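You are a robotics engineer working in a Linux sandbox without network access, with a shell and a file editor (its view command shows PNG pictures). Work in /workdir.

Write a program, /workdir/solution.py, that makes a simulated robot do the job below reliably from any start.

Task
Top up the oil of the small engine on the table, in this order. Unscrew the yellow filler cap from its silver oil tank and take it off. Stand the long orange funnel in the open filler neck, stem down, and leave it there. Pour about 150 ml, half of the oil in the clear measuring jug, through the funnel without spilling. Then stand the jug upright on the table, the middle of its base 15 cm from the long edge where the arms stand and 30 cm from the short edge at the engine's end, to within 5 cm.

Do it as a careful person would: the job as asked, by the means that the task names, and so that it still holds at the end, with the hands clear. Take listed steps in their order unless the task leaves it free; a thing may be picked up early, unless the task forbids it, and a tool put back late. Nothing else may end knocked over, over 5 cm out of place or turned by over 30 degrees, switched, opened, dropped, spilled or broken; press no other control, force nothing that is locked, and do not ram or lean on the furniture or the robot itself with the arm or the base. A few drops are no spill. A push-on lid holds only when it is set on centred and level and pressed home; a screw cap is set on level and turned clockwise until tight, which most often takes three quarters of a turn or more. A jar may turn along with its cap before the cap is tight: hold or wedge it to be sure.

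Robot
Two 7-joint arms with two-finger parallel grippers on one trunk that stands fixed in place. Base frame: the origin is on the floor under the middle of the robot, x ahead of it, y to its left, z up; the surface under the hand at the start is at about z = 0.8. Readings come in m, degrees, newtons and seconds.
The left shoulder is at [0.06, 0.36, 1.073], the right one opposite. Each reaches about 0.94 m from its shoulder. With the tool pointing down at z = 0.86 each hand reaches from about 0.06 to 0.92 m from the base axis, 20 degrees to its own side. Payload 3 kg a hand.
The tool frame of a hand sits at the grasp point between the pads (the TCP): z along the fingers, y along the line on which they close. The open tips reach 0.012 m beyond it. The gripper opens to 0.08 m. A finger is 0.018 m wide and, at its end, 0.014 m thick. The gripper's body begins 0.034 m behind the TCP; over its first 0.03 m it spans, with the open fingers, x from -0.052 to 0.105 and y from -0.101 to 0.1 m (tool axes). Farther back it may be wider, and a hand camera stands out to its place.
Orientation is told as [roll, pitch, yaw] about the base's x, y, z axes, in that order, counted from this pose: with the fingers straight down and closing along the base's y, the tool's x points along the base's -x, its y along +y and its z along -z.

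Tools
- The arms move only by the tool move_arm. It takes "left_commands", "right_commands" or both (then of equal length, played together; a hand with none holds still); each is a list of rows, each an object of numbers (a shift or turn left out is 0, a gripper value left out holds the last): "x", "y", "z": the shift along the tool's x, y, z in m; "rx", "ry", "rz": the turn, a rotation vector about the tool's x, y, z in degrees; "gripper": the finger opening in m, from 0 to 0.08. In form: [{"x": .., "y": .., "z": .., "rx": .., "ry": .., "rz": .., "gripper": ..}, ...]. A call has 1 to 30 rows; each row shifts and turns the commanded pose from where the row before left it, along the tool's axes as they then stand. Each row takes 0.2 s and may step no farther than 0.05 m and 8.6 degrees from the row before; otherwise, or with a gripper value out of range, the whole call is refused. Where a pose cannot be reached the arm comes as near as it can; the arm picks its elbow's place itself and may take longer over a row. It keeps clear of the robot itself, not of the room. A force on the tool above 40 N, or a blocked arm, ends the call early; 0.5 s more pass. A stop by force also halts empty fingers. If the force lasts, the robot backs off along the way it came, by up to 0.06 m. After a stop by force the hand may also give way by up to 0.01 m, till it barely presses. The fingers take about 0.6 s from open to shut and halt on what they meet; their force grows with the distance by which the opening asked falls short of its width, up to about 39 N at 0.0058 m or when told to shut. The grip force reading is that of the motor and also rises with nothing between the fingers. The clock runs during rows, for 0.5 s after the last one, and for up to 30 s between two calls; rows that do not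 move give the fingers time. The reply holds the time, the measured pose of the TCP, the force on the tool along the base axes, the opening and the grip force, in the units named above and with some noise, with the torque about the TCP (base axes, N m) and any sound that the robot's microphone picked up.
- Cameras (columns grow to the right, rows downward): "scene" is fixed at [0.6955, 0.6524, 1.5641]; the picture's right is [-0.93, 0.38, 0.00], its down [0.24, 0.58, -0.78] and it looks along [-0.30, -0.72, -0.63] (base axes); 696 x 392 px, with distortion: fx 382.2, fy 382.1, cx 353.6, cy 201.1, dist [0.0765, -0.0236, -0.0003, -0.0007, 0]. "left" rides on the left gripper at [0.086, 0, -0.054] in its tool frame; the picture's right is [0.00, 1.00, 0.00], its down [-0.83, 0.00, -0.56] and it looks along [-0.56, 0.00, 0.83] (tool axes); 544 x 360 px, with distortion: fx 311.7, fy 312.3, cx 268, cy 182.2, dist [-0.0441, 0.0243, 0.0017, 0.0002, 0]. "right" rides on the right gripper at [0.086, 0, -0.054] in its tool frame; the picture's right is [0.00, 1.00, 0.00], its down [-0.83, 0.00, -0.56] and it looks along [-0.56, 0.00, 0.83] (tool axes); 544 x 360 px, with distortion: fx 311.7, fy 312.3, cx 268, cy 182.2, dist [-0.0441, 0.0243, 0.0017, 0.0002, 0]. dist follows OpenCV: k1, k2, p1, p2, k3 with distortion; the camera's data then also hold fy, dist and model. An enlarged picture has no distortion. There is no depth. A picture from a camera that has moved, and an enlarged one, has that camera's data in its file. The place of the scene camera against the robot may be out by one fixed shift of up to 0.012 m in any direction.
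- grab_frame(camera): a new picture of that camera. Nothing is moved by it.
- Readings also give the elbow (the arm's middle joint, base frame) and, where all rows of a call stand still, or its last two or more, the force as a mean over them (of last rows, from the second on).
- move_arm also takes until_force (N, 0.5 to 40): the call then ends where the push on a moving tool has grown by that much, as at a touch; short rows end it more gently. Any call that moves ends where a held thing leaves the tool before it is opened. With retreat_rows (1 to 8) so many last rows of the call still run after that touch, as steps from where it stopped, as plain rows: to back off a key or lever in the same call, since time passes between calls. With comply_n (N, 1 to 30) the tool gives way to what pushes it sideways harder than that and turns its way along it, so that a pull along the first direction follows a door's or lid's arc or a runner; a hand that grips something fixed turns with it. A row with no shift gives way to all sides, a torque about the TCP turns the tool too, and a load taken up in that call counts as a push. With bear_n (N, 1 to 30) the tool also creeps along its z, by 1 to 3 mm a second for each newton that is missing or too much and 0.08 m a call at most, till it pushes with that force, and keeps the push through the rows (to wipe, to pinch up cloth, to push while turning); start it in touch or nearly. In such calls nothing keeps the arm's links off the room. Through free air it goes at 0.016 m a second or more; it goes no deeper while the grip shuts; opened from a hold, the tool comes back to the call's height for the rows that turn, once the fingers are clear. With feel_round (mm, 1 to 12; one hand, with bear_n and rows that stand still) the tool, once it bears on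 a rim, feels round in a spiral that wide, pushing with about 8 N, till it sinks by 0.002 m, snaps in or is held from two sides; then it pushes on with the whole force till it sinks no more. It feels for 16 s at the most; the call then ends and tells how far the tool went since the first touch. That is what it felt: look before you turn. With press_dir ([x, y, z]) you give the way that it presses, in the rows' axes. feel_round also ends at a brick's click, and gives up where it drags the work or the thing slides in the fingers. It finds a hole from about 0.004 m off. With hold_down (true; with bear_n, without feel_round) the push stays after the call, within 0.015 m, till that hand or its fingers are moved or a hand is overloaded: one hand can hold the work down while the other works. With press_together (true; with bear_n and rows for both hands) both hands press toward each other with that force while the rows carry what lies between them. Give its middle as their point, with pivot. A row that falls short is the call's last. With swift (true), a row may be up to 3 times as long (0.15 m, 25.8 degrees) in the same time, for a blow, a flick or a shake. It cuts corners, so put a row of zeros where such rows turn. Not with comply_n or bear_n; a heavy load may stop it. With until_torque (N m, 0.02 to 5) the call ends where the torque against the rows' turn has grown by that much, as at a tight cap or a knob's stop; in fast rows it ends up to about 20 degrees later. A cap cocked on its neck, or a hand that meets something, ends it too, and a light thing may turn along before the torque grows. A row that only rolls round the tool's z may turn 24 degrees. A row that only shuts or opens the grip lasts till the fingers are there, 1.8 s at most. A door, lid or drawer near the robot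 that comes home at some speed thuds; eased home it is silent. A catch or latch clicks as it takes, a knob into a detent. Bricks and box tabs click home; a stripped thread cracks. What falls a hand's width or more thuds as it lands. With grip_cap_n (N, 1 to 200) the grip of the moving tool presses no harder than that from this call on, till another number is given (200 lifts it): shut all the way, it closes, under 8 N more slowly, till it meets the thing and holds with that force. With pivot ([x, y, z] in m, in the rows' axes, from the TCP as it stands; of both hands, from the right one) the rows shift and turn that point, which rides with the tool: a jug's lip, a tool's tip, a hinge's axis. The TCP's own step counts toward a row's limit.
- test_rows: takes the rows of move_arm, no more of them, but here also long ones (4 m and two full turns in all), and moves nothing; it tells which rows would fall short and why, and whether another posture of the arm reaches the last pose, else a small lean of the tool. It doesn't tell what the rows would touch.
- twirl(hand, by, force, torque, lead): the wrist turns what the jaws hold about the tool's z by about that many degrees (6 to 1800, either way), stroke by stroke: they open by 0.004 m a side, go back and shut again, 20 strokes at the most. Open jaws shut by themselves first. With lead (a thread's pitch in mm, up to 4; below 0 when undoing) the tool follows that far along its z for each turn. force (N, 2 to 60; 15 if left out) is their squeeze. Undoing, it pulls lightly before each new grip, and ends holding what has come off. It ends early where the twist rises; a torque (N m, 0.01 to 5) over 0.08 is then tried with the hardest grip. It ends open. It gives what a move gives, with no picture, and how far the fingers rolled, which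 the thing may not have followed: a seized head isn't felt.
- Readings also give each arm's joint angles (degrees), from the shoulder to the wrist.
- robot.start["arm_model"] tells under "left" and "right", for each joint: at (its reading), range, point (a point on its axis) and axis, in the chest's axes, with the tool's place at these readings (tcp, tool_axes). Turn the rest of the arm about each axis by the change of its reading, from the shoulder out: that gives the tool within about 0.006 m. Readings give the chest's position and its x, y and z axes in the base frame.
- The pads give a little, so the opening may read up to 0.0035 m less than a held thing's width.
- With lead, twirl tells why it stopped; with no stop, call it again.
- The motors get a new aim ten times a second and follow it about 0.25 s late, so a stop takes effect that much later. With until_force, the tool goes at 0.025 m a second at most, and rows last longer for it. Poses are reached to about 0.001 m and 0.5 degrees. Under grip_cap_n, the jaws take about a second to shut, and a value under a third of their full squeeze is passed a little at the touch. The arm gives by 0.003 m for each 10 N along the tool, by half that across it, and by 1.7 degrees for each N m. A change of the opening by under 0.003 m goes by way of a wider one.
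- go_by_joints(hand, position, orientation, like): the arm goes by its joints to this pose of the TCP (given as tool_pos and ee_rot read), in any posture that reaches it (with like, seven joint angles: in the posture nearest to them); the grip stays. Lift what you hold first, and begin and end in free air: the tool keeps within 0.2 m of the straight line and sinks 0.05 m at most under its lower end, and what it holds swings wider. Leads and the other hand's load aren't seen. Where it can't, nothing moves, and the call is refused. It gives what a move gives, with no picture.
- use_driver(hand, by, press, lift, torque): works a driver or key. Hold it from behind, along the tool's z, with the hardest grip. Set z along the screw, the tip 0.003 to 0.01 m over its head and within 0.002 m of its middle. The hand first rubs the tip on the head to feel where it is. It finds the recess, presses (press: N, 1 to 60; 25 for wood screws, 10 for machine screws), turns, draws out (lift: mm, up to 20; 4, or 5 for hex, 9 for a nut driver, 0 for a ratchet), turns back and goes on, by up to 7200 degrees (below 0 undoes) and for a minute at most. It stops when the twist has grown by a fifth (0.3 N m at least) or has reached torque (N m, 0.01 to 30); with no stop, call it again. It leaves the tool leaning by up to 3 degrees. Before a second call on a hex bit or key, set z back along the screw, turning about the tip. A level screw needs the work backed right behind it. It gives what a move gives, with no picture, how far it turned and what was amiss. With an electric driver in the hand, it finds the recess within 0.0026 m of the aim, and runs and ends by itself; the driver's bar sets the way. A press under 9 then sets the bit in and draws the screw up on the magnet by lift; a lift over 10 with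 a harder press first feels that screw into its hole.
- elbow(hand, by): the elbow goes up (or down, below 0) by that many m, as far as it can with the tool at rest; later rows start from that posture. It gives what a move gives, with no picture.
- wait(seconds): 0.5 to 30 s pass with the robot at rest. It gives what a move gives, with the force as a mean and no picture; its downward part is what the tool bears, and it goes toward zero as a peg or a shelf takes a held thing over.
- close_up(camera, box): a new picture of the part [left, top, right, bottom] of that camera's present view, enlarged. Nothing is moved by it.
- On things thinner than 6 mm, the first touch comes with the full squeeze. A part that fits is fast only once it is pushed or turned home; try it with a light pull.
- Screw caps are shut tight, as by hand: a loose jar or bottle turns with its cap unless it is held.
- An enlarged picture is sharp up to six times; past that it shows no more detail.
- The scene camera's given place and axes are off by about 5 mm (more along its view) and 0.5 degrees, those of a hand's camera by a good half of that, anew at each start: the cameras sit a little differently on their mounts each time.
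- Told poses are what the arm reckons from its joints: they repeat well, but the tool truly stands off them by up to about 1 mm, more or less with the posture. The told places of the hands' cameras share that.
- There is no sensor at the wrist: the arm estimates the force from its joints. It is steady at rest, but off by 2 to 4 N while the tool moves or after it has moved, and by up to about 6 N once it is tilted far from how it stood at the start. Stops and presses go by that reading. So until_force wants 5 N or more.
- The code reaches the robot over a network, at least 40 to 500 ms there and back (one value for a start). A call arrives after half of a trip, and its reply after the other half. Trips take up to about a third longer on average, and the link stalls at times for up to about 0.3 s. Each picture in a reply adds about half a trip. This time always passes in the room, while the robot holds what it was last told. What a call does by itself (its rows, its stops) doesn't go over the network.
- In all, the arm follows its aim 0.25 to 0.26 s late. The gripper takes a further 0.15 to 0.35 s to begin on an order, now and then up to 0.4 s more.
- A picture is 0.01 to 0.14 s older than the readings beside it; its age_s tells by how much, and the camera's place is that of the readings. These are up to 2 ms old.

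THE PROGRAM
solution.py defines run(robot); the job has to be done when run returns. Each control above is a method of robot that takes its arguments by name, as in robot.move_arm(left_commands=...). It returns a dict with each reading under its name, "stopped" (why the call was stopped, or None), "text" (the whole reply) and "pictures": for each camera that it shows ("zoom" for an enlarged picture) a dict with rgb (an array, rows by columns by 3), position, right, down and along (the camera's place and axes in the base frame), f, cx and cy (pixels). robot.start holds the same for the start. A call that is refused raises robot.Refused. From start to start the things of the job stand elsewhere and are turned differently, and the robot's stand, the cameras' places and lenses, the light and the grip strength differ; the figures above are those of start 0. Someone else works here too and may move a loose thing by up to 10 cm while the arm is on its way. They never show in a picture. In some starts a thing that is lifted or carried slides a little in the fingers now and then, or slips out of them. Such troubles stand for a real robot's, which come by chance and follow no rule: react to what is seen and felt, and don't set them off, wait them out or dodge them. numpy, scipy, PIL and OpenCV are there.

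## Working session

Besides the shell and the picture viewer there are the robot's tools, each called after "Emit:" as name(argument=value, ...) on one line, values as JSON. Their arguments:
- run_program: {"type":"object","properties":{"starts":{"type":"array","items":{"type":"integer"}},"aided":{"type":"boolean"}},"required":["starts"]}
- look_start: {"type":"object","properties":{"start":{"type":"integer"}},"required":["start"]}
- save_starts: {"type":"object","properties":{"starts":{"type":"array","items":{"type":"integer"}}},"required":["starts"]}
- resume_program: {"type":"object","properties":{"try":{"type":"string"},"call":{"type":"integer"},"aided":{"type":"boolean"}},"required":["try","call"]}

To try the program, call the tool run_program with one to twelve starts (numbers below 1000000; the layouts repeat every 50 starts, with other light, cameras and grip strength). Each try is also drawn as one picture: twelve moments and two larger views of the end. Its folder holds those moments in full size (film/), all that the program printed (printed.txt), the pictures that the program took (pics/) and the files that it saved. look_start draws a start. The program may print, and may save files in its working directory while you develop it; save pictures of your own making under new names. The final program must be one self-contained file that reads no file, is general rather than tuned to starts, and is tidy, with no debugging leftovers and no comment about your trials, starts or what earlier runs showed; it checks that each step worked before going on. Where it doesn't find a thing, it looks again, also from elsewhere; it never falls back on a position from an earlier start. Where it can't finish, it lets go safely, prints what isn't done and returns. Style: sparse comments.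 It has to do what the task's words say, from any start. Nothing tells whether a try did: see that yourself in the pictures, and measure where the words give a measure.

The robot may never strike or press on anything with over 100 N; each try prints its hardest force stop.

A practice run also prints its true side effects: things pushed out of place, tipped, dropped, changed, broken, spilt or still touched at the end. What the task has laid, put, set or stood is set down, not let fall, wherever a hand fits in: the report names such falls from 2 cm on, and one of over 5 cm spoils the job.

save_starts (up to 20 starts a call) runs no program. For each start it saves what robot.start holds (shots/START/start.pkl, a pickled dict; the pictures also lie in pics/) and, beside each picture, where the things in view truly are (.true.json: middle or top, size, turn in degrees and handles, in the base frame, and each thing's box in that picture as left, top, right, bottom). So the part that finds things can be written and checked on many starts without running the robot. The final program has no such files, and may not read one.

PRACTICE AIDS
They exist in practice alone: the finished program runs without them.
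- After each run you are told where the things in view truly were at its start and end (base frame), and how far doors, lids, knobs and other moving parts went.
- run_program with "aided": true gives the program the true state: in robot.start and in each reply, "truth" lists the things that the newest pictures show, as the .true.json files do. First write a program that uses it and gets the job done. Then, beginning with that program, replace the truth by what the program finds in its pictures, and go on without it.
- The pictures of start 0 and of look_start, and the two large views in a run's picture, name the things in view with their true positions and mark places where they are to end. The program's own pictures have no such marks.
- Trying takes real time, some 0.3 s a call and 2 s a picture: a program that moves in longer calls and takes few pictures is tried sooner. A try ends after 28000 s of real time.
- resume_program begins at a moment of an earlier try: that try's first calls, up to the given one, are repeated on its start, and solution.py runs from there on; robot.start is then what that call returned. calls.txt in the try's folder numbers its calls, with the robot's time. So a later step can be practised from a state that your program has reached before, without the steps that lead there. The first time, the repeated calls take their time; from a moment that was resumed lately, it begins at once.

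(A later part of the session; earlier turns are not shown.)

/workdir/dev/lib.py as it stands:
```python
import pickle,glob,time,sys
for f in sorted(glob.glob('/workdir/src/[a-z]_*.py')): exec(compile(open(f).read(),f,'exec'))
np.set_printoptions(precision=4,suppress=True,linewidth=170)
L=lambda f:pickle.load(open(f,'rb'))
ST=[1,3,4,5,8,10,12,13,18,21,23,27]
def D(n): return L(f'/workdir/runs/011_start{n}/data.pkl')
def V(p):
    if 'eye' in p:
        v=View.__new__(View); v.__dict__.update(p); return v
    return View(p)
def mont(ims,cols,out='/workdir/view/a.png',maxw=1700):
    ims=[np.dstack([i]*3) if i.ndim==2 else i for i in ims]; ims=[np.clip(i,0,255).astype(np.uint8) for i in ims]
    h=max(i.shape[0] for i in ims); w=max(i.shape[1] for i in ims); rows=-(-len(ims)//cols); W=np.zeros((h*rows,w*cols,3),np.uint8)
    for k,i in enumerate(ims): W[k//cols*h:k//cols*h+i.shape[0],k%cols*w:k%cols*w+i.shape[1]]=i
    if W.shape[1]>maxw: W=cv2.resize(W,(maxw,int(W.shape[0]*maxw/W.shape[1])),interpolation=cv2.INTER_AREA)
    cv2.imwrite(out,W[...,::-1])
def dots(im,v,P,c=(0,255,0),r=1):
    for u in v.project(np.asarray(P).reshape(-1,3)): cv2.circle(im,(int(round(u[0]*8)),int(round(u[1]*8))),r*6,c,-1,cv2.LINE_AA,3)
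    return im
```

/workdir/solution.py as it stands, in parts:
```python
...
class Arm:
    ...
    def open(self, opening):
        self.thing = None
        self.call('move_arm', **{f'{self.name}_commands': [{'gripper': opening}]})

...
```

Emit:
run_program(starts=[401,403,407,412,418,424,430,433])

```text
start 401: the program ran to its end; ended at 304 s after 165 calls; force stops 0; side effects: none; picture: runs/052_start401/film.png
truly, at the start (base frame, m): engine oil sump middle [0.66, -0.32, 0.94], turned -90.0 degrees; long funnel middle [0.584, 0.093, 0.824], turned 118.0 degrees; oil filler neck top [0.7, -0.32, 0.947], turned -90.0 degrees; measuring jug middle [0.382, -0.237, 0.872], turned -100.0 degrees; table front strip top [0.305, 0.2, 0.8], turned -90.0 degrees; oil filler cap middle [0.7, -0.32, 1.021], turned -90.0 degrees; sooty spark plug middle [0.799, -0.32, 1.15], turned -90.0 degrees; throttle lever middle [0.798, -0.397, 1.127], turned to -0.0 degrees (shut 0.0, open 40.0); air filter latch middle [0.788, -0.528, 1.131], turned to 0.0 degrees (shut 0.0, open 90.0)
truly, at the end (base frame, m): engine oil sump middle [0.66, -0.32, 0.94], turned -90.0 degrees; long funnel middle [0.697, -0.315, 1.075], turned 120.0 degrees; oil filler neck top [0.7, -0.32, 0.947], turned -90.0 degrees; measuring jug middle [0.347, -0.279, 0.872], turned 45.0 degrees; table front strip top [0.305, 0.2, 0.8], turned -90.0 degrees
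truly, parts that move: throttle lever turns from 0 (shut) to 40 (open) degrees: -0 at the start, -0 to -0 on the way, -0 at the end; air filter latch turns from 0 (shut) to 90 (open) degrees: 0 at the start, 0 to 0 on the way, 0 at the end; choke lever turns from 0 (shut) to 40 (open) degrees: -0 at the start, -0 to -0 on the way, -0 at the end; air filter lid turns from 0 (shut) to 105 (open) degrees: -0 at the start, -0 to -0 on the way, -0 at the end; oil drain valve turns from 0 (shut) to 90 (open) degrees: 0 at the start, 0 to 0 on the way, 0 at the end; flywheel turns from 0 (shut) to 360 (open) degrees: 0 at the start, 0 to 0 on the way, 0 at the end; release button slides from 0 (shut) to 4 (open) mm: -0 at the start, -0 to -0 on the way, -0 at the end; battery master switch turns from 0 (shut) to 90 (open) degrees: 0 at the start, 0 to 0 on the way, 0 at the end

start 403: the program ran to its end; ended at 356 s after 163 calls; force stops 0; side effects: none; picture: runs/052_start403/film.png
truly, at the start (base frame, m): engine oil sump middle [0.76, -0.17, 0.94], turned -90.0 degrees; long funnel middle [0.684, 0.242, 0.824], turned 118.0 degrees; oil filler neck top [0.8, -0.17, 0.947], turned -90.0 degrees; measuring jug middle [0.485, -0.012, 0.872], turned 145.0 degrees; table front strip top [0.405, 0.35, 0.8], turned -90.0 degrees
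truly, at the end (base frame, m): engine oil sump middle [0.76, -0.17, 0.94], turned -90.0 degrees; long funnel middle [0.799, -0.167, 1.075], turned 117.0 degrees; oil filler neck top [0.8, -0.17, 0.947], turned -90.0 degrees; measuring jug middle [0.446, -0.133, 0.872], turned 45.0 degrees; table front strip top [0.405, 0.35, 0.8], turned -90.0 degrees
truly, parts that move: throttle lever turns from 0 (shut) to 40 (open) degrees: -0 at the start, -0 to -0 on the way, -0 at the end; air filter latch turns from 0 (shut) to 90 (open) degrees: 0 at the start, 0 to 0 on the way, 0 at the end; air filter lid turns from 0 (shut) to 105 (open) degrees: -0 at the start, -0 to -0 on the way, -0 at the end; choke lever turns from 0 (shut) to 40 (open) degrees: -0 at the start, -0 to -0 on the way, -0 at the end; oil drain valve turns from 0 (shut) to 90 (open) degrees: 0 at the start, 0 to 0 on the way, 0 at the end; release button slides from 0 (shut) to 4 (open) mm: -0 at the start, -0 to -0 on the way, -0 at the end; flywheel turns from 0 (shut) to 360 (open) degrees: 0 at the start, 0 to 0 on the way, 0 at the end; battery master switch turns from 0 (shut) to 90 (open) degrees: 0 at the start, 0 to 0 on the way, 0 at the end

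start 407: the program ran to its end; ended at 421 s after 222 calls; force stops 0; side effects: none; picture: runs/052_start407/film.png
truly, at the start (base frame, m): engine oil sump middle [0.66, -0.27, 0.94], turned -90.0 degrees; long funnel middle [0.584, 0.143, 0.824], turned 118.0 degrees; oil filler neck top [0.7, -0.27, 0.947], turned -90.0 degrees; measuring jug middle [0.302, -0.074, 0.872], turned -93.0 degrees; table front strip top [0.305, 0.25, 0.8], turned -90.0 degrees; air filter latch middle [0.787, -0.478, 1.131], turned to 0.0 degrees (shut 0.0, open 90.0); throttle lever middle [0.798, -0.347, 1.127], turned to -0.0 degrees (shut 0.0, open 40.0); air filter lid middle [0.831, -0.438, 1.118], turned to -0.0 degrees (shut 0.0, open 105.0); sooty spark plug middle [0.799, -0.27, 1.15], turned -90.0 degrees; oil filler cap middle [0.7, -0.27, 1.021], turned -90.0 degrees; kinked tape strip middle [0.612, 0.238, 0.867], turned -93.0 degrees; short tape strip middle [0.537, 0.24, 0.868], turned -93.0 degrees; long tape strip middle [0.588, 0.248, 0.868], turned -93.0 degrees; release button middle [0.652, -0.505, 0.928], slid to -0.0 (shut 0.0, open 0.004); choke lever middle [0.798, -0.366, 1.047], turned to -0.0 degrees (shut 0.0, open 40.0)
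truly, at the end (base frame, m): engine oil sump middle [0.66, -0.27, 0.94], turned -90.0 degrees; long funnel middle [0.697, -0.265, 1.074], turned 112.0 degrees; oil filler neck top [0.7, -0.27, 0.947], turned -90.0 degrees; measuring jug middle [0.345, -0.236, 0.872], turned 25.0 degrees; table front strip top [0.305, 0.25, 0.8], turned -90.0 degrees
truly, parts that move: air filter latch turns from 0 (shut) to 90 (open) degrees: 0 at the start, 0 to 0 on the way, 0 at the end; throttle lever turns from 0 (shut) to 40 (open) degrees: -0 at the start, -0 to -0 on the way, -0 at the end; air filter lid turns from 0 (shut) to 105 (open) degrees: -0 at the start, -0 to -0 on the way, -0 at the end; release button slides from 0 (shut) to 4 (open) mm: -0 at the start, -0 to -0 on the way, -0 at the end; choke lever turns from 0 (shut) to 40 (open) degrees: -0 at the start, -0 to -0 on the way, -0 at the end; oil drain valve turns from 0 (shut) to 90 (open) degrees: 0 at the start, 0 to 0 on the way, 0 at the end; flywheel turns from 0 (shut) to 360 (open) degrees: 0 at the start, 0 to 0 on the way, 0 at the end; battery master switch turns from 0 (shut) to 90 (open) degrees: 0 at the start, 0 to 0 on the way, 0 at the end
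The cap slipped out of the hand.

start 412: the program ran to its end; ended at 349 s after 181 calls; force stops 0; side effects: none; picture: runs/052_start412/film.png
truly, at the start (base frame, m): engine oil sump middle [0.66, -0.07, 0.94], turned -90.0 degrees; long funnel middle [0.584, 0.343, 0.824], turned 118.0 degrees; oil filler neck top [0.7, -0.07, 0.947], turned -90.0 degrees; measuring jug middle [0.333, 0.055, 0.872], turned -15.0 degrees; table front strip top [0.305, 0.45, 0.8], turned -90.0 degrees; air filter latch middle [0.787, -0.278, 1.131], turned to 0.0 degrees (shut 0.0, open 90.0); air filter lid middle [0.831, -0.238, 1.118], turned to -0.0 degrees (shut 0.0, open 105.0); throttle lever middle [0.798, -0.147, 1.127], turned to -0.0 degrees (shut 0.0, open 40.0); choke lever middle [0.798, -0.166, 1.047], turned to -0.0 degrees (shut 0.0, open 40.0); sooty spark plug middle [0.799, -0.07, 1.15], turned -90.0 degrees; release button middle [0.653, -0.305, 0.928], slid to -0.0 (shut 0.0, open 0.004); oil filler cap middle [0.7, -0.07, 1.021], turned -90.0 degrees; used oil filter middle [0.705, -0.175, 0.896], turned -90.0 degrees; crank button middle [0.653, -0.31, 0.864], slid to -0.0 (shut 0.0, open 0.004); battery master switch middle [0.649, -0.251, 0.865], turned to 0.0 degrees (shut 0.0, open 90.0); oil drain valve middle [0.608, -0.116, 0.894], turned to 0.0 degrees (shut 0.0, open 90.0)
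truly, at the end (base frame, m): engine oil sump middle [0.66, -0.07, 0.94], turned -90.0 degrees; long funnel middle [0.695, -0.066, 1.075], turned 140.0 degrees; oil filler neck top [0.7, -0.07, 0.947], turned -90.0 degrees; measuring jug middle [0.341, -0.032, 0.872], turned 45.0 degrees; table front strip top [0.305, 0.45, 0.8], turned -90.0 degrees
truly, parts that move: air filter latch turns from 0 (shut) to 90 (open) degrees: 0 at the start, 0 to 0 on the way, 0 at the end; air filter lid turns from 0 (shut) to 105 (open) degrees: -0 at the start, -0 to -0 on the way, -0 at the end; throttle lever turns from 0 (shut) to 40 (open) degrees: -0 at the start, -0 to -0 on the way, -0 at the end; choke lever turns from 0 (shut) to 40 (open) degrees: -0 at the start, -0 to -0 on the way, -0 at the end; release button slides from 0 (shut) to 4 (open) mm: -0 at the start, -0 to -0 on the way, -0 at the end; crank button slides from 0 (shut) to 4 (open) mm: -0 at the start, -0 to -0 on the way, -0 at the end; battery master switch turns from 0 (shut) to 90 (open) degrees: 0 at the start, 0 to 0 on the way, 0 at the end; oil drain valve turns from 0 (shut) to 90 (open) degrees: 0 at the start, 0 to 0 on the way, 0 at the end
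The cap slipped out of the hand.

start 418: the program ran to its end; ended at 272 s after 151 calls; force stops 0; side effects: none; picture: runs/052_start418/film.png
truly, at the start (base frame, m): engine oil sump middle [0.71, -0.32, 0.94], turned -90.0 degrees; long funnel middle [0.634, 0.092, 0.824], turned 118.0 degrees; oil filler neck top [0.75, -0.32, 0.947], turned -90.0 degrees; measuring jug middle [0.399, 0.102, 0.872], turned 72.0 degrees; table front strip top [0.355, 0.2, 0.8], turned -90.0 degrees; oil filler cap middle [0.75, -0.32, 1.021], turned -90.0 degrees; throttle lever middle [0.848, -0.397, 1.127], turned to -0.0 degrees (shut 0.0, open 40.0); sooty spark plug middle [0.849, -0.32, 1.15], turned -90.0 degrees; air filter latch middle [0.837, -0.528, 1.131], turned to 0.0 degrees (shut 0.0, open 90.0)
truly, at the end (base frame, m): engine oil sump middle [0.71, -0.32, 0.94], turned -90.0 degrees; long funnel middle [0.748, -0.315, 1.075], turned 118.0 degrees; oil filler neck top [0.75, -0.32, 0.947], turned -90.0 degrees; measuring jug middle [0.398, -0.299, 0.872], turned -25.0 degrees; table front strip top [0.355, 0.2, 0.8], turned -90.0 degrees
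truly, parts that move: throttle lever turns from 0 (shut) to 40 (open) degrees: -0 at the start, -0 to -0 on the way, -0 at the end; air filter latch turns from 0 (shut) to 90 (open) degrees: 0 at the start, 0 to 0 on the way, 0 at the end; choke lever turns from 0 (shut) to 40 (open) degrees: -0 at the start, -0 to -0 on the way, -0 at the end; air filter lid turns from 0 (shut) to 105 (open) degrees: -0 at the start, -0 to -0 on the way, -0 at the end; oil drain valve turns from 0 (shut) to 90 (open) degrees: 0 at the start, 0 to 0 on the way, 0 at the end; flywheel turns from 0 (shut) to 360 (open) degrees: 0 at the start, 0 to 0 on the way, 0 at the end; battery master switch turns from 0 (shut) to 90 (open) degrees: 0 at the start, 0 to 0 on the way, 0 at the end; release button slides from 0 (shut) to 4 (open) mm: -0 at the start, -0 to -0 on the way, -0 at the end
The cap slipped out of the hand.

start 424: the program ran to its end; ended at 312 s after 168 calls; force stops 0; side effects: none; picture: runs/052_start424/film.png
truly, at the start (base frame, m): engine oil sump middle [0.66, -0.32, 0.94], turned -90.0 degrees; long funnel middle [0.584, 0.093, 0.824], turned 118.0 degrees; oil filler neck top [0.7, -0.32, 0.947], turned -90.0 degrees; measuring jug middle [0.378, -0.156, 0.872], turned -142.0 degrees; table front strip top [0.305, 0.2, 0.8], turned -90.0 degrees; oil filler cap middle [0.7, -0.32, 1.021], turned -90.0 degrees; sooty spark plug middle [0.799, -0.32, 1.15], turned -90.0 degrees; throttle lever middle [0.798, -0.397, 1.127], turned to -0.0 degrees (shut 0.0, open 40.0); air filter latch middle [0.787, -0.528, 1.131], turned to 0.0 degrees (shut 0.0, open 90.0); oil drain valve middle [0.608, -0.366, 0.894], turned to 0.0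 degrees (shut 0.0, open 90.0)
truly, at the end (base frame, m): engine oil sump middle [0.66, -0.32, 0.94], turned -90.0 degrees; long funnel middle [0.696, -0.315, 1.075], turned 124.0 degrees; oil filler neck top [0.7, -0.32, 0.947], turned -90.0 degrees; measuring jug middle [0.346, -0.277, 0.872], turned 25.0 degrees; table front strip top [0.305, 0.2, 0.8], turned -90.0 degrees
truly, parts that move: throttle lever turns from 0 (shut) to 40 (open) degrees: -0 at the start, -0 to -0 on the way, -0 at the end; air filter latch turns from 0 (shut) to 90 (open) degrees: 0 at the start, 0 to 0 on the way, 0 at the end; oil drain valve turns from 0 (shut) to 90 (open) degrees: 0 at the start, 0 to 0 on the way, 0 at the end; air filter lid turns from 0 (shut) to 105 (open) degrees: -0 at the start, -0 to -0 on the way, -0 at the end; choke lever turns from 0 (shut) to 40 (open) degrees: -0 at the start, -0 to -0 on the way, -0 at the end; flywheel turns from 0 (shut) to 360 (open) degrees: 0 at the start, 0 to 0 on the way, 0 at the end; release button slides from 0 (shut) to 4 (open) mm: -0 at the start, -0 to -0 on the way, -0 at the end; battery master switch turns from 0 (shut) to 90 (open) degrees: 0 at the start, 0 to 0 on the way, 0 at the end

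start 430: the program ran to its end; ended at 259 s after 146 calls; force stops 0; side effects: none; picture: runs/052_start430/film.png
truly, at the start (base frame, m): engine oil sump middle [0.71, -0.32, 0.94], turned -90.0 degrees; long funnel middle [0.634, 0.092, 0.824], turned 118.0 degrees; oil filler neck top [0.75, -0.32, 0.947], turned -90.0 degrees; measuring jug middle [0.348, -0.068, 0.872], turned 0.0 degrees; table front strip top [0.355, 0.2, 0.8], turned -90.0 degrees; air filter latch middle [0.837, -0.528, 1.131], turned to 0.0 degrees (shut 0.0, open 90.0); throttle lever middle [0.848, -0.397, 1.127], turned to -0.0 degrees (shut 0.0, open 40.0); oil filler cap middle [0.75, -0.32, 1.021], turned -90.0 degrees; sooty spark plug middle [0.849, -0.32, 1.15], turned -90.0 degrees; air filter lid middle [0.881, -0.488, 1.118], turned to -0.0 degrees (shut 0.0, open 105.0); release button middle [0.702, -0.555, 0.928], slid to -0.0 (shut 0.0, open 0.004)
truly, at the end (base frame, m): engine oil sump middle [0.71, -0.32, 0.94], turned -90.0 degrees; long funnel middle [0.746, -0.316, 1.075], turned 124.0 degrees; oil filler neck top [0.75, -0.32, 0.947], turned -90.0 degrees; measuring jug middle [0.396, -0.279, 0.872], turned 25.0 degrees; table front strip top [0.355, 0.2, 0.8], turned -90.0 degrees
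truly, parts that move: air filter latch turns from 0 (shut) to 90 (open) degrees: 0 at the start, 0 to 0 on the way, 0 at the end; throttle lever turns from 0 (shut) to 40 (open) degrees: -0 at the start, -0 to -0 on the way, -0 at the end; air filter lid turns from 0 (shut) to 105 (open) degrees: -0 at the start, -0 to -0 on the way, -0 at the end; release button slides from 0 (shut) to 4 (open) mm: -0 at the start, -0 to -0 on the way, -0 at the end; choke lever turns from 0 (shut) to 40 (open) degrees: -0 at the start, -0 to -0 on the way, -0 at the end; oil drain valve turns from 0 (shut) to 90 (open) degrees: 0 at the start, 0 to 0 on the way, 0 at the end; flywheel turns from 0 (shut) to 360 (open) degrees: 0 at the start, 0 to 0 on the way, 0 at the end; battery master switch turns from 0 (shut) to 90 (open) degrees: 0 at the start, 0 to 0 on the way, 0 at the end

start 433: the program ran to its end; ended at 269 s after 148 calls; force stops 0; side effects: none; picture: runs/052_start433/film.png
truly, at the start (base frame, m): engine oil sump middle [0.66, -0.27, 0.94], turned -90.0 degrees; long funnel middle [0.584, 0.143, 0.824], turned 118.0 degrees; oil filler neck top [0.7, -0.27, 0.947], turned -90.0 degrees; measuring jug middle [0.345, 0.064, 0.872], turned 66.0 degrees; table front strip top [0.305, 0.25, 0.8], turned -90.0 degrees; air filter latch middle [0.787, -0.478, 1.131], turned to 0.0 degrees (shut 0.0, open 90.0); throttle lever middle [0.798, -0.347, 1.127], turned to -0.0 degrees (shut 0.0, open 40.0); oil filler cap middle [0.7, -0.27, 1.021], turned -90.0 degrees; sooty spark plug middle [0.799, -0.27, 1.15], turned -90.0 degrees; air filter lid middle [0.831, -0.438, 1.118], turned to -0.0 degrees (shut 0.0, open 105.0); choke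 lever middle [0.798, -0.366, 1.047], turned to -0.0 degrees (shut 0.0, open 40.0); release button middle [0.652, -0.505, 0.928], slid to -0.0 (shut 0.0, open 0.004); oil drain valve middle [0.608, -0.316, 0.894], turned to 0.0 degrees (shut 0.0, open 90.0)
truly, at the end (base frame, m): engine oil sump middle [0.66, -0.27, 0.94], turned -90.0 degrees; long funnel middle [0.696, -0.265, 1.075], turned 124.0 degrees; oil filler neck top [0.7, -0.27, 0.947], turned -90.0 degrees; measuring jug middle [0.35, -0.242, 0.872], turned 0.0 degrees; table front strip top [0.305, 0.25, 0.8], turned -90.0 degrees
truly, parts that move: air filter latch turns from 0 (shut) to 90 (open) degrees: 0 at the start, 0 to 0 on the way, 0 at the end; throttle lever turns from 0 (shut) to 40 (open) degrees: -0 at the start, -0 to -0 on the way, -0 at the end; air filter lid turns from 0 (shut) to 105 (open) degrees: -0 at the start, -0 to -0 on the way, -0 at the end; choke lever turns from 0 (shut) to 40 (open) degrees: -0 at the start, -0 to -0 on the way, -0 at the end; release button slides from 0 (shut) to 4 (open) mm: -0 at the start, -0 to -0 on the way, -0 at the end; oil drain valve turns from 0 (shut) to 90 (open) degrees: 0 at the start, 0 to 0 on the way, 0 at the end; flywheel turns from 0 (shut) to 360 (open) degrees: 0 at the start, 0 to 0 on the way, 0 at the end; battery master switch turns from 0 (shut) to 90 (open) degrees: 0 at the start, 0 to 0 on the way, 0 at the end
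The cap slipped out of the hand.
```

```bash
cd /workdir && python3 dev/judge.py 052; cat dev/judge.py; for s in 407 412 418 433; do echo $s; sed -n 56,66p runs/052_start$s/calls.txt | tr '\n' ';'; echo; done
```

```text
start401 [ 0.7  -0.32] goal [ 0.325 -0.3  ] ml [92, 150] 
start403 [ 0.8  -0.17] goal [ 0.425 -0.15 ] ml [92, 151] 
start407 [ 0.7  -0.27] goal [ 0.325 -0.25 ] ml [93, 154] The cap slipped out of the hand.
start412 [ 0.7  -0.07] goal [ 0.325 -0.05 ] ml [88, 151] The cap slipped out of the hand.
start418 [ 0.75 -0.32] goal [ 0.375 -0.3  ] ml [96, 152] The cap slipped out of the hand.
start424 [ 0.7  -0.32] goal [ 0.325 -0.3  ] ml [94, 151] 
start430 [ 0.75 -0.32] goal [ 0.375 -0.3  ] ml [87, 156] 
start433 [ 0.7  -0.27] goal [ 0.325 -0.25 ] ml [90, 152] The cap slipped out of the hand.
exec(open('/workdir/dev/lib.py').read())
import json
from PIL import Image
def load(f):
    p=json.load(open(f)); p['rgb']=np.array(Image.open(f[:-5]+'.png').convert('RGB')); return View(p)
ims=[]
for run in sorted(glob.glob(f'/workdir/runs/{sys.argv[1]}_start*')):
    Z=[load(f) for f in sorted(glob.glob(run+'/pics/*_zoom.json')) if not f.endswith('true.json')]
    for z in Z[:5]:
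        c=z.on_level([(272,180)],CAP_SEAT+0.009)[0]; neck=np.array([round(c[0]/0.05)*0.05,round((c[1]+0.02)/0.05)*0.05-0.02,CAP_SEAT]); tube=neck+SIGHT_GLASS
        G=[v for v in Z if np.abs(v.project(tube)-[272,180]).max()<45 and v.f[0]/np.linalg.norm(tube-v.eye)>2500]
        if G: break
    lv=[read_gauge(v,tube) for v in G]
    print(run.split('_')[-1],neck[:2].round(2),'goal',(neck[:2]+[-0.375,0.02]).round(3),'ml',[l and lv[0] and round((l-lv[0])*ML_PER_M) for l in lv[1:]],open(run+'/printed.txt').read().strip()[:200])
    for v in (G[:1]+G[-1:]):
        u=v.project(tube).astype(int); im=np.ascontiguousarray(v.rgb[40:330,max(0,u[0]-60):u[0]+70]); cv2.putText(im,run.split('start')[-1],(2,14),0,0.5,(0,255,0),1); ims.append(im)
if ims: mont(ims,12)
407
56 88.5 s move_arm;57 90.9 s move_arm;58 91.8 s move_arm;59 93.8 s move_arm;60 95.3 s move_arm;61 99.6 s move_arm;62 101.0 s move_arm;63 103.2 s move_arm;64 106.0 s go_by_joints;65 106.1 s close_up;66 108.0 s go_by_joints;
412
56 94.3 s move_arm;57 95.2 s move_arm;58 97.3 s move_arm;59 98.8 s move_arm;60 104.3 s move_arm;61 106.0 s move_arm;62 109.3 s move_arm;63 111.5 s go_by_joints;64 111.7 s close_up;65 113.1 s go_by_joints;66 113.3 s grab_frame;
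418
56 95.0 s move_arm;57 97.1 s move_arm;58 99.5 s move_arm;59 101.5 s move_arm;60 104.0 s move_arm;61 104.8 s move_arm;62 106.9 s move_arm;63 108.4 s move_arm;64 111.0 s move_arm;65 112.5 s move_arm;66 114.1 s move_arm;
433
56 94.0 s move_arm;57 96.5 s move_arm;58 97.4 s move_arm;59 99.5 s move_arm;60 101.0 s move_arm;61 104.4 s move_arm;62 105.9 s move_arm;63 107.6 s move_arm;64 110.4 s go_by_joints;65 110.6 s close_up;66 112.6 s go_by_joints;
```

Emit:
run_program(starts=[40,41,42,43,44,45,46,47,48,49])

```text
start 40: the program ran to its end; ended at 256 s after 151 calls; force stops 0; side effects: none; picture: runs/053_start40/film.png
truly, at the start (base frame, m): engine oil sump middle [0.71, -0.22, 0.94], turned -90.0 degrees; long funnel middle [0.634, 0.193, 0.824], turned 118.0 degrees; oil filler neck top [0.75, -0.22, 0.947], turned -90.0 degrees; measuring jug middle [0.36, -0.053, 0.872], turned 33.0 degrees; table front strip top [0.355, 0.3, 0.8], turned -90.0 degrees
truly, at the end (base frame, m): engine oil sump middle [0.71, -0.22, 0.94], turned -90.0 degrees; long funnel middle [0.747, -0.215, 1.075], turned 124.0 degrees; oil filler neck top [0.75, -0.22, 0.947], turned -90.0 degrees; measuring jug middle [0.396, -0.183, 0.872], turned 43.0 degrees; table front strip top [0.355, 0.3, 0.8], turned -90.0 degrees
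truly, parts that move: throttle lever turns from 0 (shut) to 40 (open) degrees: -0 at the start, -0 to -0 on the way, -0 at the end; air filter latch turns from 0 (shut) to 90 (open) degrees: 0 at the start, 0 to 0 on the way, 0 at the end; air filter lid turns from 0 (shut) to 105 (open) degrees: -0 at the start, -0 to -0 on the way, -0 at the end; choke lever turns from 0 (shut) to 40 (open) degrees: -0 at the start, -0 to -0 on the way, -0 at the end; oil drain valve turns from 0 (shut) to 90 (open) degrees: 0 at the start, 0 to 0 on the way, 0 at the end; flywheel turns from 0 (shut) to 360 (open) degrees: 0 at the start, 0 to 0 on the way, 0 at the end; battery master switch turns from 0 (shut) to 90 (open) degrees: 0 at the start, 0 to 0 on the way, 0 at the end; release button slides from 0 (shut) to 4 (open) mm: -0 at the start, -0 to -0 on the way, -0 at the end

start 41: the program ran to its end; ended at 311 s after 166 calls; force stops 0; side effects: none; picture: runs/053_start41/film.png
truly, at the start (base frame, m): engine oil sump middle [0.66, -0.22, 0.94], turned -90.0 degrees; long funnel middle [0.584, 0.193, 0.824], turned 118.0 degrees; oil filler neck top [0.7, -0.22, 0.947], turned -90.0 degrees; measuring jug middle [0.273, 0.102, 0.872], turned -80.0 degrees; table front strip top [0.305, 0.3, 0.8], turned -90.0 degrees; air filter latch middle [0.787, -0.428, 1.131], turned to 0.0 degrees (shut 0.0, open 90.0); throttle lever middle [0.798, -0.297, 1.127], turned to -0.0 degrees (shut 0.0, open 40.0); sooty spark plug middle [0.799, -0.22, 1.15], turned -90.0 degrees; oil filler cap middle [0.7, -0.22, 1.021], turned -90.0 degrees; air filter lid middle [0.831, -0.388, 1.118], turned to -0.0 degrees (shut 0.0, open 105.0); choke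 lever middle [0.798, -0.316, 1.047], turned to -0.0 degrees (shut 0.0, open 40.0)
truly, at the end (base frame, m): engine oil sump middle [0.66, -0.22, 0.94], turned -90.0 degrees; long funnel middle [0.697, -0.215, 1.075], turned 117.0 degrees; oil filler neck top [0.7, -0.22, 0.947], turned -90.0 degrees; measuring jug middle [0.35, -0.199, 0.872], turned 0.0 degrees; table front strip top [0.305, 0.3, 0.8], turned -90.0 degrees
truly, parts that move: air filter latch turns from 0 (shut) to 90 (open) degrees: 0 at the start, 0 to 0 on the way, 0 at the end; throttle lever turns from 0 (shut) to 40 (open) degrees: -0 at the start, -0 to -0 on the way, -0 at the end; air filter lid turns from 0 (shut) to 105 (open) degrees: -0 at the start, -0 to -0 on the way, -0 at the end; choke lever turns from 0 (shut) to 40 (open) degrees: -0 at the start, -0 to -0 on the way, -0 at the end; oil drain valve turns from 0 (shut) to 90 (open) degrees: 0 at the start, 0 to 0 on the way, 0 at the end; flywheel turns from 0 (shut) to 360 (open) degrees: 0 at the start, 0 to 0 on the way, 0 at the end; release button slides from 0 (shut) to 4 (open) mm: -0 at the start, -0 to -0 on the way, -0 at the end; battery master switch turns from 0 (shut) to 90 (open) degrees: 0 at the start, 0 to 0 on the way, 0 at the end

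start 42: the program ran to its end; ended at 337 s after 165 calls; force stops 0; side effects: none; picture: runs/053_start42/film.png
truly, at the start (base frame, m): engine oil sump middle [0.66, -0.22, 0.94], turned -90.0 degrees; long funnel middle [0.584, 0.193, 0.824], turned 118.0 degrees; oil filler neck top [0.7, -0.22, 0.947], turned -90.0 degrees; measuring jug middle [0.373, -0.133, 0.872], turned -98.0 degrees; table front strip top [0.305, 0.3, 0.8], turned -90.0 degrees; throttle lever middle [0.798, -0.297, 1.127], turned to -0.0 degrees (shut 0.0, open 40.0); air filter latch middle [0.788, -0.428, 1.131], turned to 0.0 degrees (shut 0.0, open 90.0); sooty spark plug middle [0.799, -0.22, 1.15], turned -90.0 degrees; oil filler cap middle [0.7, -0.22, 1.021], turned -90.0 degrees; air filter lid middle [0.831, -0.388, 1.118], turned to -0.0 degrees (shut 0.0, open 105.0); choke lever middle [0.798, -0.315, 1.047], turned to -0.0 degrees (shut 0.0, open 40.0); release button middle [0.653, -0.455, 0.928], slid to -0.0 (shut 0.0, open 0.004); oil drain valve middle [0.608, -0.266, 0.894], turned to 0.0 degrees (shut 0.0, open 90.0)
truly, at the end (base frame, m): engine oil sump middle [0.66, -0.22, 0.94], turned -90.0 degrees; long funnel middle [0.698, -0.215, 1.075], turned 117.0 degrees; oil filler neck top [0.7, -0.22, 0.947], turned -90.0 degrees; measuring jug middle [0.353, -0.194, 0.872], turned 0.0 degrees; table front strip top [0.305, 0.3, 0.8], turned -90.0 degrees
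truly, parts that move: throttle lever turns from 0 (shut) to 40 (open) degrees: -0 at the start, -0 to -0 on the way, -0 at the end; air filter latch turns from 0 (shut) to 90 (open) degrees: 0 at the start, 0 to 0 on the way, 0 at the end; air filter lid turns from 0 (shut) to 105 (open) degrees: -0 at the start, -0 to -0 on the way, -0 at the end; choke lever turns from 0 (shut) to 40 (open) degrees: -0 at the start, -0 to -0 on the way, -0 at the end; release button slides from 0 (shut) to 4 (open) mm: -0 at the start, -0 to -0 on the way, -0 at the end; oil drain valve turns from 0 (shut) to 90 (open) degrees: 0 at the start, 0 to 0 on the way, 0 at the end; flywheel turns from 0 (shut) to 360 (open) degrees: 0 at the start, 0 to 0 on the way, 0 at the end; battery master switch turns from 0 (shut) to 90 (open) degrees: 0 at the start, 0 to 0 on the way, 0 at the end

start 43: the program ran to its end; ended at 305 s after 170 calls; force stops 0; side effects: none; picture: runs/053_start43/film.png
truly, at the start (base frame, m): engine oil sump middle [0.71, -0.22, 0.94], turned -90.0 degrees; long funnel middle [0.634, 0.192, 0.824], turned 118.0 degrees; oil filler neck top [0.75, -0.22, 0.947], turned -90.0 degrees; measuring jug middle [0.422, -0.026, 0.872], turned -113.0 degrees; table front strip top [0.355, 0.3, 0.8], turned -90.0 degrees; oil filler cap middle [0.75, -0.22, 1.021], turned -90.0 degrees; sooty spark plug middle [0.849, -0.22, 1.15], turned -90.0 degrees
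truly, at the end (base frame, m): engine oil sump middle [0.71, -0.22, 0.94], turned -90.0 degrees; long funnel middle [0.746, -0.215, 1.074], turned 124.0 degrees; oil filler neck top [0.75, -0.22, 0.947], turned -90.0 degrees; measuring jug middle [0.394, -0.186, 0.872], turned 41.0 degrees; table front strip top [0.355, 0.3, 0.8], turned -90.0 degrees
truly, parts that move: throttle lever turns from 0 (shut) to 40 (open) degrees: -0 at the start, -0 to -0 on the way, -0 at the end; air filter latch turns from 0 (shut) to 90 (open) degrees: 0 at the start, 0 to 0 on the way, 0 at the end; air filter lid turns from 0 (shut) to 105 (open) degrees: -0 at the start, -0 to -0 on the way, -0 at the end; choke lever turns from 0 (shut) to 40 (open) degrees: -0 at the start, -0 to -0 on the way, -0 at the end; oil drain valve turns from 0 (shut) to 90 (open) degrees: 0 at the start, 0 to 0 on the way, 0 at the end; flywheel turns from 0 (shut) to 360 (open) degrees: 0 at the start, 0 to 0 on the way, 0 at the end; battery master switch turns from 0 (shut) to 90 (open) degrees: 0 at the start, 0 to 0 on the way, 0 at the end; release button slides from 0 (shut) to 4 (open) mm: -0 at the start, -0 to -0 on the way, -0 at the end

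start 44: the program ran to its end; ended at 335 s after 158 calls; force stops 0; side effects: none; picture: runs/053_start44/film.png
truly, at the start (base frame, m): engine oil sump middle [0.66, -0.17, 0.94], turned -90.0 degrees; long funnel middle [0.584, 0.243, 0.824], turned 118.0 degrees; oil filler neck top [0.7, -0.17, 0.947], turned -90.0 degrees; measuring jug middle [0.381, -0.079, 0.872], turned 156.0 degrees; table front strip top [0.305, 0.35, 0.8], turned -90.0 degrees; air filter latch middle [0.788, -0.378, 1.131], turned to 0.0 degrees (shut 0.0, open 90.0); throttle lever middle [0.798, -0.247, 1.127], turned to -0.0 degrees (shut 0.0, open 40.0); oil filler cap middle [0.7, -0.17, 1.021], turned -90.0 degrees; sooty spark plug middle [0.799, -0.17, 1.15], turned -90.0 degrees; air filter lid middle [0.831, -0.338, 1.118], turned to -0.0 degrees (shut 0.0, open 105.0); choke lever middle [0.798, -0.265, 1.047], turned to -0.0 degrees (shut 0.0, open 40.0); release button middle [0.653, -0.405, 0.928], slid to -0.0 (shut 0.0, open 0.004); oil drain valve middle [0.608, -0.216, 0.894], turned to 0.0 degrees (shut 0.0, open 90.0); battery master switch middle [0.649, -0.351, 0.865], turned to 0.0 degrees (shut 0.0, open 90.0); used oil filter middle [0.705, -0.275, 0.896], turned -90.0 degrees; crank button middle [0.653, -0.41, 0.864], slid to -0.0 (shut 0.0, open 0.004)
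truly, at the end (base frame, m): engine oil sump middle [0.66, -0.17, 0.94], turned -90.0 degrees; long funnel middle [0.697, -0.164, 1.074], turned 119.0 degrees; oil filler neck top [0.7, -0.17, 0.947], turned -90.0 degrees; measuring jug middle [0.342, -0.138, 0.872], turned 45.0 degrees; table front strip top [0.305, 0.35, 0.8], turned -90.0 degrees
truly, parts that move: air filter latch turns from 0 (shut) to 90 (open) degrees: 0 at the start, 0 to 0 on the way, 0 at the end; throttle lever turns from 0 (shut) to 40 (open) degrees: -0 at the start, -0 to -0 on the way, -0 at the end; air filter lid turns from 0 (shut) to 105 (open) degrees: -0 at the start, -0 to -0 on the way, -0 at the end; choke lever turns from 0 (shut) to 40 (open) degrees: -0 at the start, -0 to -0 on the way, -0 at the end; release button slides from 0 (shut) to 4 (open) mm: -0 at the start, -0 to -0 on the way, -0 at the end; oil drain valve turns from 0 (shut) to 90 (open) degrees: 0 at the start, 0 to 0 on the way, 0 at the end; battery master switch turns from 0 (shut) to 90 (open) degrees: 0 at the start, 0 to 0 on the way, 0 at the end; crank button slides from 0 (shut) to 4 (open) mm: -0 at the start, -0 to -0 on the way, -0 at the end

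start 45: the program ran to its end; ended at 265 s after 149 calls; force stops 0; side effects: none; picture: runs/053_start45/film.png
truly, at the start (base frame, m): engine oil sump middle [0.66, -0.17, 0.94], turned -90.0 degrees; long funnel middle [0.584, 0.243, 0.824], turned 118.0 degrees; oil filler neck top [0.7, -0.17, 0.947], turned -90.0 degrees; measuring jug middle [0.27, 0.123, 0.872], turned 164.0 degrees; table front strip top [0.305, 0.35, 0.8], turned -90.0 degrees; oil filler cap middle [0.7, -0.17, 1.021], turned -90.0 degrees; throttle lever middle [0.798, -0.247, 1.127], turned to -0.0 degrees (shut 0.0, open 40.0); air filter latch middle [0.788, -0.378, 1.131], turned to 0.0 degrees (shut 0.0, open 90.0); sooty spark plug middle [0.799, -0.17, 1.15], turned -90.0 degrees; short tape strip middle [0.537, 0.34, 0.868], turned -93.0 degrees; long tape strip middle [0.588, 0.348, 0.868], turned -93.0 degrees; kinked tape strip middle [0.612, 0.338, 0.867], turned -93.0 degrees; oil drain valve middle [0.608, -0.216, 0.894], turned to 0.0 degrees (shut 0.0, open 90.0); choke lever middle [0.798, -0.265, 1.047], turned to -0.0 degrees (shut 0.0, open 40.0); air filter lid middle [0.831, -0.338, 1.118], turned to -0.0 degrees (shut 0.0, open 105.0); release button middle [0.653, -0.405, 0.928], slid to -0.0 (shut 0.0, open 0.004)
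truly, at the end (base frame, m): engine oil sump middle [0.66, -0.17, 0.94], turned -90.0 degrees; long funnel middle [0.696, -0.166, 1.075], turned 130.0 degrees; oil filler neck top [0.7, -0.17, 0.947], turned -90.0 degrees; measuring jug middle [0.343, -0.135, 0.872], turned 45.0 degrees; table front strip top [0.305, 0.35, 0.8], turned -90.0 degrees
truly, parts that move: throttle lever turns from 0 (shut) to 40 (open) degrees: -0 at the start, -0 to -0 on the way, -0 at the end; air filter latch turns from 0 (shut) to 90 (open) degrees: 0 at the start, 0 to 0 on the way, 0 at the end; oil drain valve turns from 0 (shut) to 90 (open) degrees: 0 at the start, 0 to 0 on the way, 0 at the end; choke lever turns from 0 (shut) to 40 (open) degrees: -0 at the start, -0 to -0 on the way, -0 at the end; air filter lid turns from 0 (shut) to 105 (open) degrees: -0 at the start, -0 to -0 on the way, -0 at the end; release button slides from 0 (shut) to 4 (open) mm: -0 at the start, -0 to -0 on the way, -0 at the end; flywheel turns from 0 (shut) to 360 (open) degrees: 0 at the start, 0 to 0 on the way, 0 at the end; battery master switch turns from 0 (shut) to 90 (open) degrees: 0 at the start, 0 to 0 on the way, 0 at the end

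start 46: the program ran to its end; ended at 283 s after 145 calls; force stops 0; side effects: none; picture: runs/053_start46/film.png
truly, at the start (base frame, m): engine oil sump middle [0.66, -0.17, 0.94], turned -90.0 degrees; long funnel middle [0.584, 0.243, 0.824], turned 118.0 degrees; oil filler neck top [0.7, -0.17, 0.947], turned -90.0 degrees; measuring jug middle [0.268, 0.036, 0.872], turned -127.0 degrees; table front strip top [0.305, 0.35, 0.8], turned -90.0 degrees; throttle lever middle [0.798, -0.247, 1.127], turned to -0.0 degrees (shut 0.0, open 40.0); sooty spark plug middle [0.799, -0.17, 1.15], turned -90.0 degrees; air filter latch middle [0.787, -0.378, 1.131], turned to 0.0 degrees (shut 0.0, open 90.0); oil filler cap middle [0.7, -0.17, 1.021], turned -90.0 degrees; air filter lid middle [0.831, -0.338, 1.118], turned to -0.0 degrees (shut 0.0, open 105.0); choke lever middle [0.798, -0.266, 1.047], turned to -0.0 degrees (shut 0.0, open 40.0)
truly, at the end (base frame, m): engine oil sump middle [0.66, -0.17, 0.94], turned -90.0 degrees; long funnel middle [0.696, -0.165, 1.075], turned 125.0 degrees; oil filler neck top [0.7, -0.17, 0.947], turned -90.0 degrees; measuring jug middle [0.341, -0.126, 0.872], turned 48.0 degrees; table front strip top [0.305, 0.35, 0.8], turned -90.0 degrees
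truly, parts that move: throttle lever turns from 0 (shut) to 40 (open) degrees: -0 at the start, -0 to -0 on the way, -0 at the end; air filter latch turns from 0 (shut) to 90 (open) degrees: 0 at the start, 0 to 0 on the way, 0 at the end; air filter lid turns from 0 (shut) to 105 (open) degrees: -0 at the start, -0 to -0 on the way, -0 at the end; choke lever turns from 0 (shut) to 40 (open) degrees: -0 at the start, -0 to -0 on the way, -0 at the end; oil drain valve turns from 0 (shut) to 90 (open) degrees: 0 at the start, 0 to 0 on the way, 0 at the end; release button slides from 0 (shut) to 4 (open) mm: -0 at the start, -0 to -0 on the way, -0 at the end; flywheel turns from 0 (shut) to 360 (open) degrees: 0 at the start, 0 to 0 on the way, 0 at the end; battery master switch turns from 0 (shut) to 90 (open) degrees: 0 at the start, 0 to 0 on the way, 0 at the end

start 47: the program ran to its end; ended at 270 s after 146 calls; force stops 0; side effects: none; picture: runs/053_start47/film.png
truly, at the start (base frame, m): engine oil sump middle [0.66, -0.27, 0.94], turned -90.0 degrees; long funnel middle [0.584, 0.143, 0.824], turned 118.0 degrees; oil filler neck top [0.7, -0.27, 0.947], turned -90.0 degrees; measuring jug middle [0.317, 0.063, 0.872], turned 20.0 degrees; table front strip top [0.305, 0.25, 0.8], turned -90.0 degrees; sooty spark plug middle [0.799, -0.27, 1.15], turned -90.0 degrees; throttle lever middle [0.798, -0.347, 1.127], turned to -0.0 degrees (shut 0.0, open 40.0); oil filler cap middle [0.7, -0.27, 1.021], turned -90.0 degrees; air filter latch middle [0.787, -0.478, 1.131], turned to 0.0 degrees (shut 0.0, open 90.0); short tape strip middle [0.537, 0.24, 0.868], turned -93.0 degrees; air filter lid middle [0.831,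 -0.438, 1.118], turned to -0.0 degrees (shut 0.0, open 105.0)
truly, at the end (base frame, m): engine oil sump middle [0.66, -0.27, 0.94], turned -90.0 degrees; long funnel middle [0.697, -0.265, 1.075], turned 124.0 degrees; oil filler neck top [0.7, -0.27, 0.947], turned -90.0 degrees; measuring jug middle [0.347, -0.244, 0.872], turned 0.0 degrees; table front strip top [0.305, 0.25, 0.8], turned -90.0 degrees
truly, parts that move: throttle lever turns from 0 (shut) to 40 (open) degrees: -0 at the start, -0 to -0 on the way, -0 at the end; air filter latch turns from 0 (shut) to 90 (open) degrees: 0 at the start, 0 to 0 on the way, 0 at the end; air filter lid turns from 0 (shut) to 105 (open) degrees: -0 at the start, -0 to -0 on the way, -0 at the end; choke lever turns from 0 (shut) to 40 (open) degrees: -0 at the start, -0 to -0 on the way, -0 at the end; oil drain valve turns from 0 (shut) to 90 (open) degrees: 0 at the start, 0 to 0 on the way, 0 at the end; flywheel turns from 0 (shut) to 360 (open) degrees: 0 at the start, 0 to 0 on the way, 0 at the end; release button slides from 0 (shut) to 4 (open) mm: -0 at the start, -0 to -0 on the way, -0 at the end; battery master switch turns from 0 (shut) to 90 (open) degrees: 0 at the start, 0 to 0 on the way, 0 at the end

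start 48: the program ran to its end; ended at 254 s after 145 calls; force stops 0; side effects: none; picture: runs/053_start48/film.png
truly, at the start (base frame, m): engine oil sump middle [0.71, -0.22, 0.94], turned -90.0 degrees; long funnel middle [0.634, 0.192, 0.824], turned 118.0 degrees; oil filler neck top [0.75, -0.22, 0.947], turned -90.0 degrees; measuring jug middle [0.327, -0.005, 0.872], turned 78.0 degrees; table front strip top [0.355, 0.3, 0.8], turned -90.0 degrees; air filter latch middle [0.837, -0.428, 1.131], turned to 0.0 degrees (shut 0.0, open 90.0); throttle lever middle [0.848, -0.297, 1.127], turned to -0.0 degrees (shut 0.0, open 40.0); air filter lid middle [0.881, -0.388, 1.118], turned to -0.0 degrees (shut 0.0, open 105.0); oil filler cap middle [0.75, -0.22, 1.021], turned -90.0 degrees; sooty spark plug middle [0.849, -0.22, 1.15], turned -90.0 degrees; release button middle [0.702, -0.455, 0.928], slid to -0.0 (shut 0.0, open 0.004); choke lever middle [0.848, -0.316, 1.047], turned to -0.0 degrees (shut 0.0, open 40.0)
truly, at the end (base frame, m): engine oil sump middle [0.71, -0.22, 0.94], turned -90.0 degrees; long funnel middle [0.747, -0.215, 1.074], turned 118.0 degrees; oil filler neck top [0.75, -0.22, 0.947], turned -90.0 degrees; measuring jug middle [0.397, -0.189, 0.872], turned 24.0 degrees; table front strip top [0.355, 0.3, 0.8], turned -90.0 degrees
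truly, parts that move: air filter latch turns from 0 (shut) to 90 (open) degrees: 0 at the start, 0 to 0 on the way, 0 at the end; throttle lever turns from 0 (shut) to 40 (open) degrees: -0 at the start, -0 to -0 on the way, -0 at the end; air filter lid turns from 0 (shut) to 105 (open) degrees: -0 at the start, -0 to -0 on the way, -0 at the end; release button slides from 0 (shut) to 4 (open) mm: -0 at the start, -0 to -0 on the way, -0 at the end; choke lever turns from 0 (shut) to 40 (open) degrees: -0 at the start, -0 to -0 on the way, -0 at the end; oil drain valve turns from 0 (shut) to 90 (open) degrees: 0 at the start, 0 to 0 on the way, 0 at the end; flywheel turns from 0 (shut) to 360 (open) degrees: 0 at the start, 0 to 0 on the way, 0 at the end; battery master switch turns from 0 (shut) to 90 (open) degrees: 0 at the start, 0 to 0 on the way, 0 at the end

start 49: the program ran to its end; ended at 312 s after 178 calls; force stops 0; side effects: none; picture: runs/053_start49/film.png
truly, at the start (base frame, m): engine oil sump middle [0.66, -0.22, 0.94], turned -90.0 degrees; long funnel middle [0.584, 0.193, 0.824], turned 118.0 degrees; oil filler neck top [0.7, -0.22, 0.947], turned -90.0 degrees; measuring jug middle [0.335, 0.081, 0.872], turned 166.0 degrees; table front strip top [0.305, 0.3, 0.8], turned -90.0 degrees; oil filler cap middle [0.7, -0.22, 1.021], turned -90.0 degrees; throttle lever middle [0.798, -0.297, 1.127], turned to -0.0 degrees (shut 0.0, open 40.0); sooty spark plug middle [0.799, -0.22, 1.15], turned -90.0 degrees; air filter latch middle [0.787, -0.428, 1.131], turned to 0.0 degrees (shut 0.0, open 90.0); oil drain valve middle [0.608, -0.266, 0.894], turned to 0.0 degrees (shut 0.0, open 90.0); choke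 lever middle [0.798, -0.316, 1.047], turned to -0.0 degrees (shut 0.0, open 40.0); release button middle [0.652, -0.455, 0.928], slid to -0.0 (shut 0.0, open 0.004); air filter lid middle [0.831, -0.388, 1.118], turned to -0.0 degrees (shut 0.0, open 105.0)
truly, at the end (base frame, m): engine oil sump middle [0.66, -0.22, 0.94], turned -90.0 degrees; long funnel middle [0.698, -0.214, 1.074], turned 112.0 degrees; oil filler neck top [0.7, -0.22, 0.947], turned -90.0 degrees; measuring jug middle [0.352, -0.191, 0.872], turned 1.0 degrees; table front strip top [0.305, 0.3, 0.8], turned -90.0 degrees
truly, parts that move: throttle lever turns from 0 (shut) to 40 (open) degrees: -0 at the start, -0 to -0 on the way, -0 at the end; air filter latch turns from 0 (shut) to 90 (open) degrees: 0 at the start, 0 to 0 on the way, 0 at the end; oil drain valve turns from 0 (shut) to 90 (open) degrees: 0 at the start, 0 to 0 on the way, 0 at the end; choke lever turns from 0 (shut) to 40 (open) degrees: -0 at the start, -0 to -0 on the way, -0 at the end; release button slides from 0 (shut) to 4 (open) mm: -0 at the start, -0 to -0 on the way, -0 at the end; air filter lid turns from 0 (shut) to 105 (open) degrees: -0 at the start, -0 to -0 on the way, -0 at the end; flywheel turns from 0 (shut) to 360 (open) degrees: 0 at the start, 0 to 0 on the way, 0 at the end; battery master switch turns from 0 (shut) to 90 (open) degrees: 0 at the start, 0 to 0 on the way, 0 at the end
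The cap slipped out of the hand.
```

```bash
cd /workdir && python3 dev/judge.py 053 && cp view/a.png view/b.png && python3 - <<'E'
import numpy as np
from PIL import Image
J={40:(.75,-.22,.396,-.183,43),41:(.7,-.22,.35,-.199,0),42:(.7,-.22,.353,-.194,0),43:(.75,-.22,.394,-.186,41),44:(.7,-.17,.342,-.138,45),45:(.7,-.17,.343,-.135,45),46:(.7,-.17,.341,-.126,48),47:(.7,-.27,.347,-.244,0),48:(.75,-.22,.397,-.189,24),49:(.7,-.22,.352,-.191,1),
401:(.7,-.32,.347,-.279,45),403:(.8,-.17,.446,-.133,45),407:(.7,-.27,.345,-.236,25),412:(.7,-.07,.341,-.032,45),418:(.75,-.32,.398,-.299,-25),424:(.7,-.32,.346,-.277,25),430:(.75,-.32,.396,-.279,25),433:(.7,-.27,.35,-.242,0)}
for s,(nx,ny,x,y,a) in J.items():
    a=np.radians(a); print(s,round(1000*np.hypot(x-.0155*np.cos(a)-(nx-.375),y-.0155*np.sin(a)-(ny+.02))),'mm',end='; ')
W=Image.new('RGB',(640*3,400*4//2*2))
ims=[Image.open(f'runs/053_start{s}/film.png').crop((0,600,1280,1000)).resize((850,266)) for s in range(40,50)]
W=Image.new('RGB',(1700,266*5))
for i,m in enumerate(ims): W.paste(m,(850*(i%2),266*(i//2)))
W.save('view/a.png')
E
cmp solution.py runs/053_start49/solution.py && echo same; grep -n "open(\|pickle\|truth\|print(" solution.py
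```

```text
start40 [ 0.75 -0.22] goal [ 0.375 -0.2  ] ml [89, 154] 
start41 [ 0.7  -0.22] goal [ 0.325 -0.2  ] ml [93, 151] 
start42 [ 0.7  -0.22] goal [ 0.325 -0.2  ] ml [90, 152] 
start43 [ 0.75 -0.22] goal [ 0.375 -0.2  ] ml [93, 153] 
start44 [ 0.7  -0.17] goal [ 0.325 -0.15 ] ml [90, 150] 
start45 [ 0.7  -0.17] goal [ 0.325 -0.15 ] ml [88, 158] 
start46 [ 0.7  -0.17] goal [ 0.325 -0.15 ] ml [90, 154] 
start47 [ 0.7  -0.27] goal [ 0.325 -0.25 ] ml [94, 153] 
start48 [ 0.75 -0.22] goal [ 0.375 -0.2  ] ml [95, 151] 
start49 [ 0.7  -0.22] goal [ 0.325 -0.2  ] ml [86, 152] The cap slipped out of the hand.
40 12 mm; 41 10 mm; 42 14 mm; 43 8 mm; 44 6 mm; 45 8 mm; 46 14 mm; 47 9 mm; 48 9 mm; 49 14 mm; 401 15 mm; 403 12 mm; 407 10 mm; 412 9 mm; 418 12 mm; 424 18 mm; 430 16 mm; 433 12 mm; same
269:    def open(self, opening):
275:        self.open(0.0)
1087:        arm.open(thing.opening)
1093:            arm.open(thing.opening)
1141:        arm.open(thing.opening)
1160:                print(f'The {arm.thing.name} slipped out of the hand.')
1162:                arm.open(0.08)
1278:        arm.open(0.0)
1281:        arm.open(0.08)
1310:            taker.open(Cap.opening)
1317:                taker.open(Cap.opening)
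1329:        arm.open(Cap.opening)
1347:                arm.open(Cap.opening)
1350:        arm.open(Cap.opening)
1419:                arm.open(0.07)
1542:            print(f"Not done ({why}): {', '.join(name for name, _ in steps[i:])}.")
```

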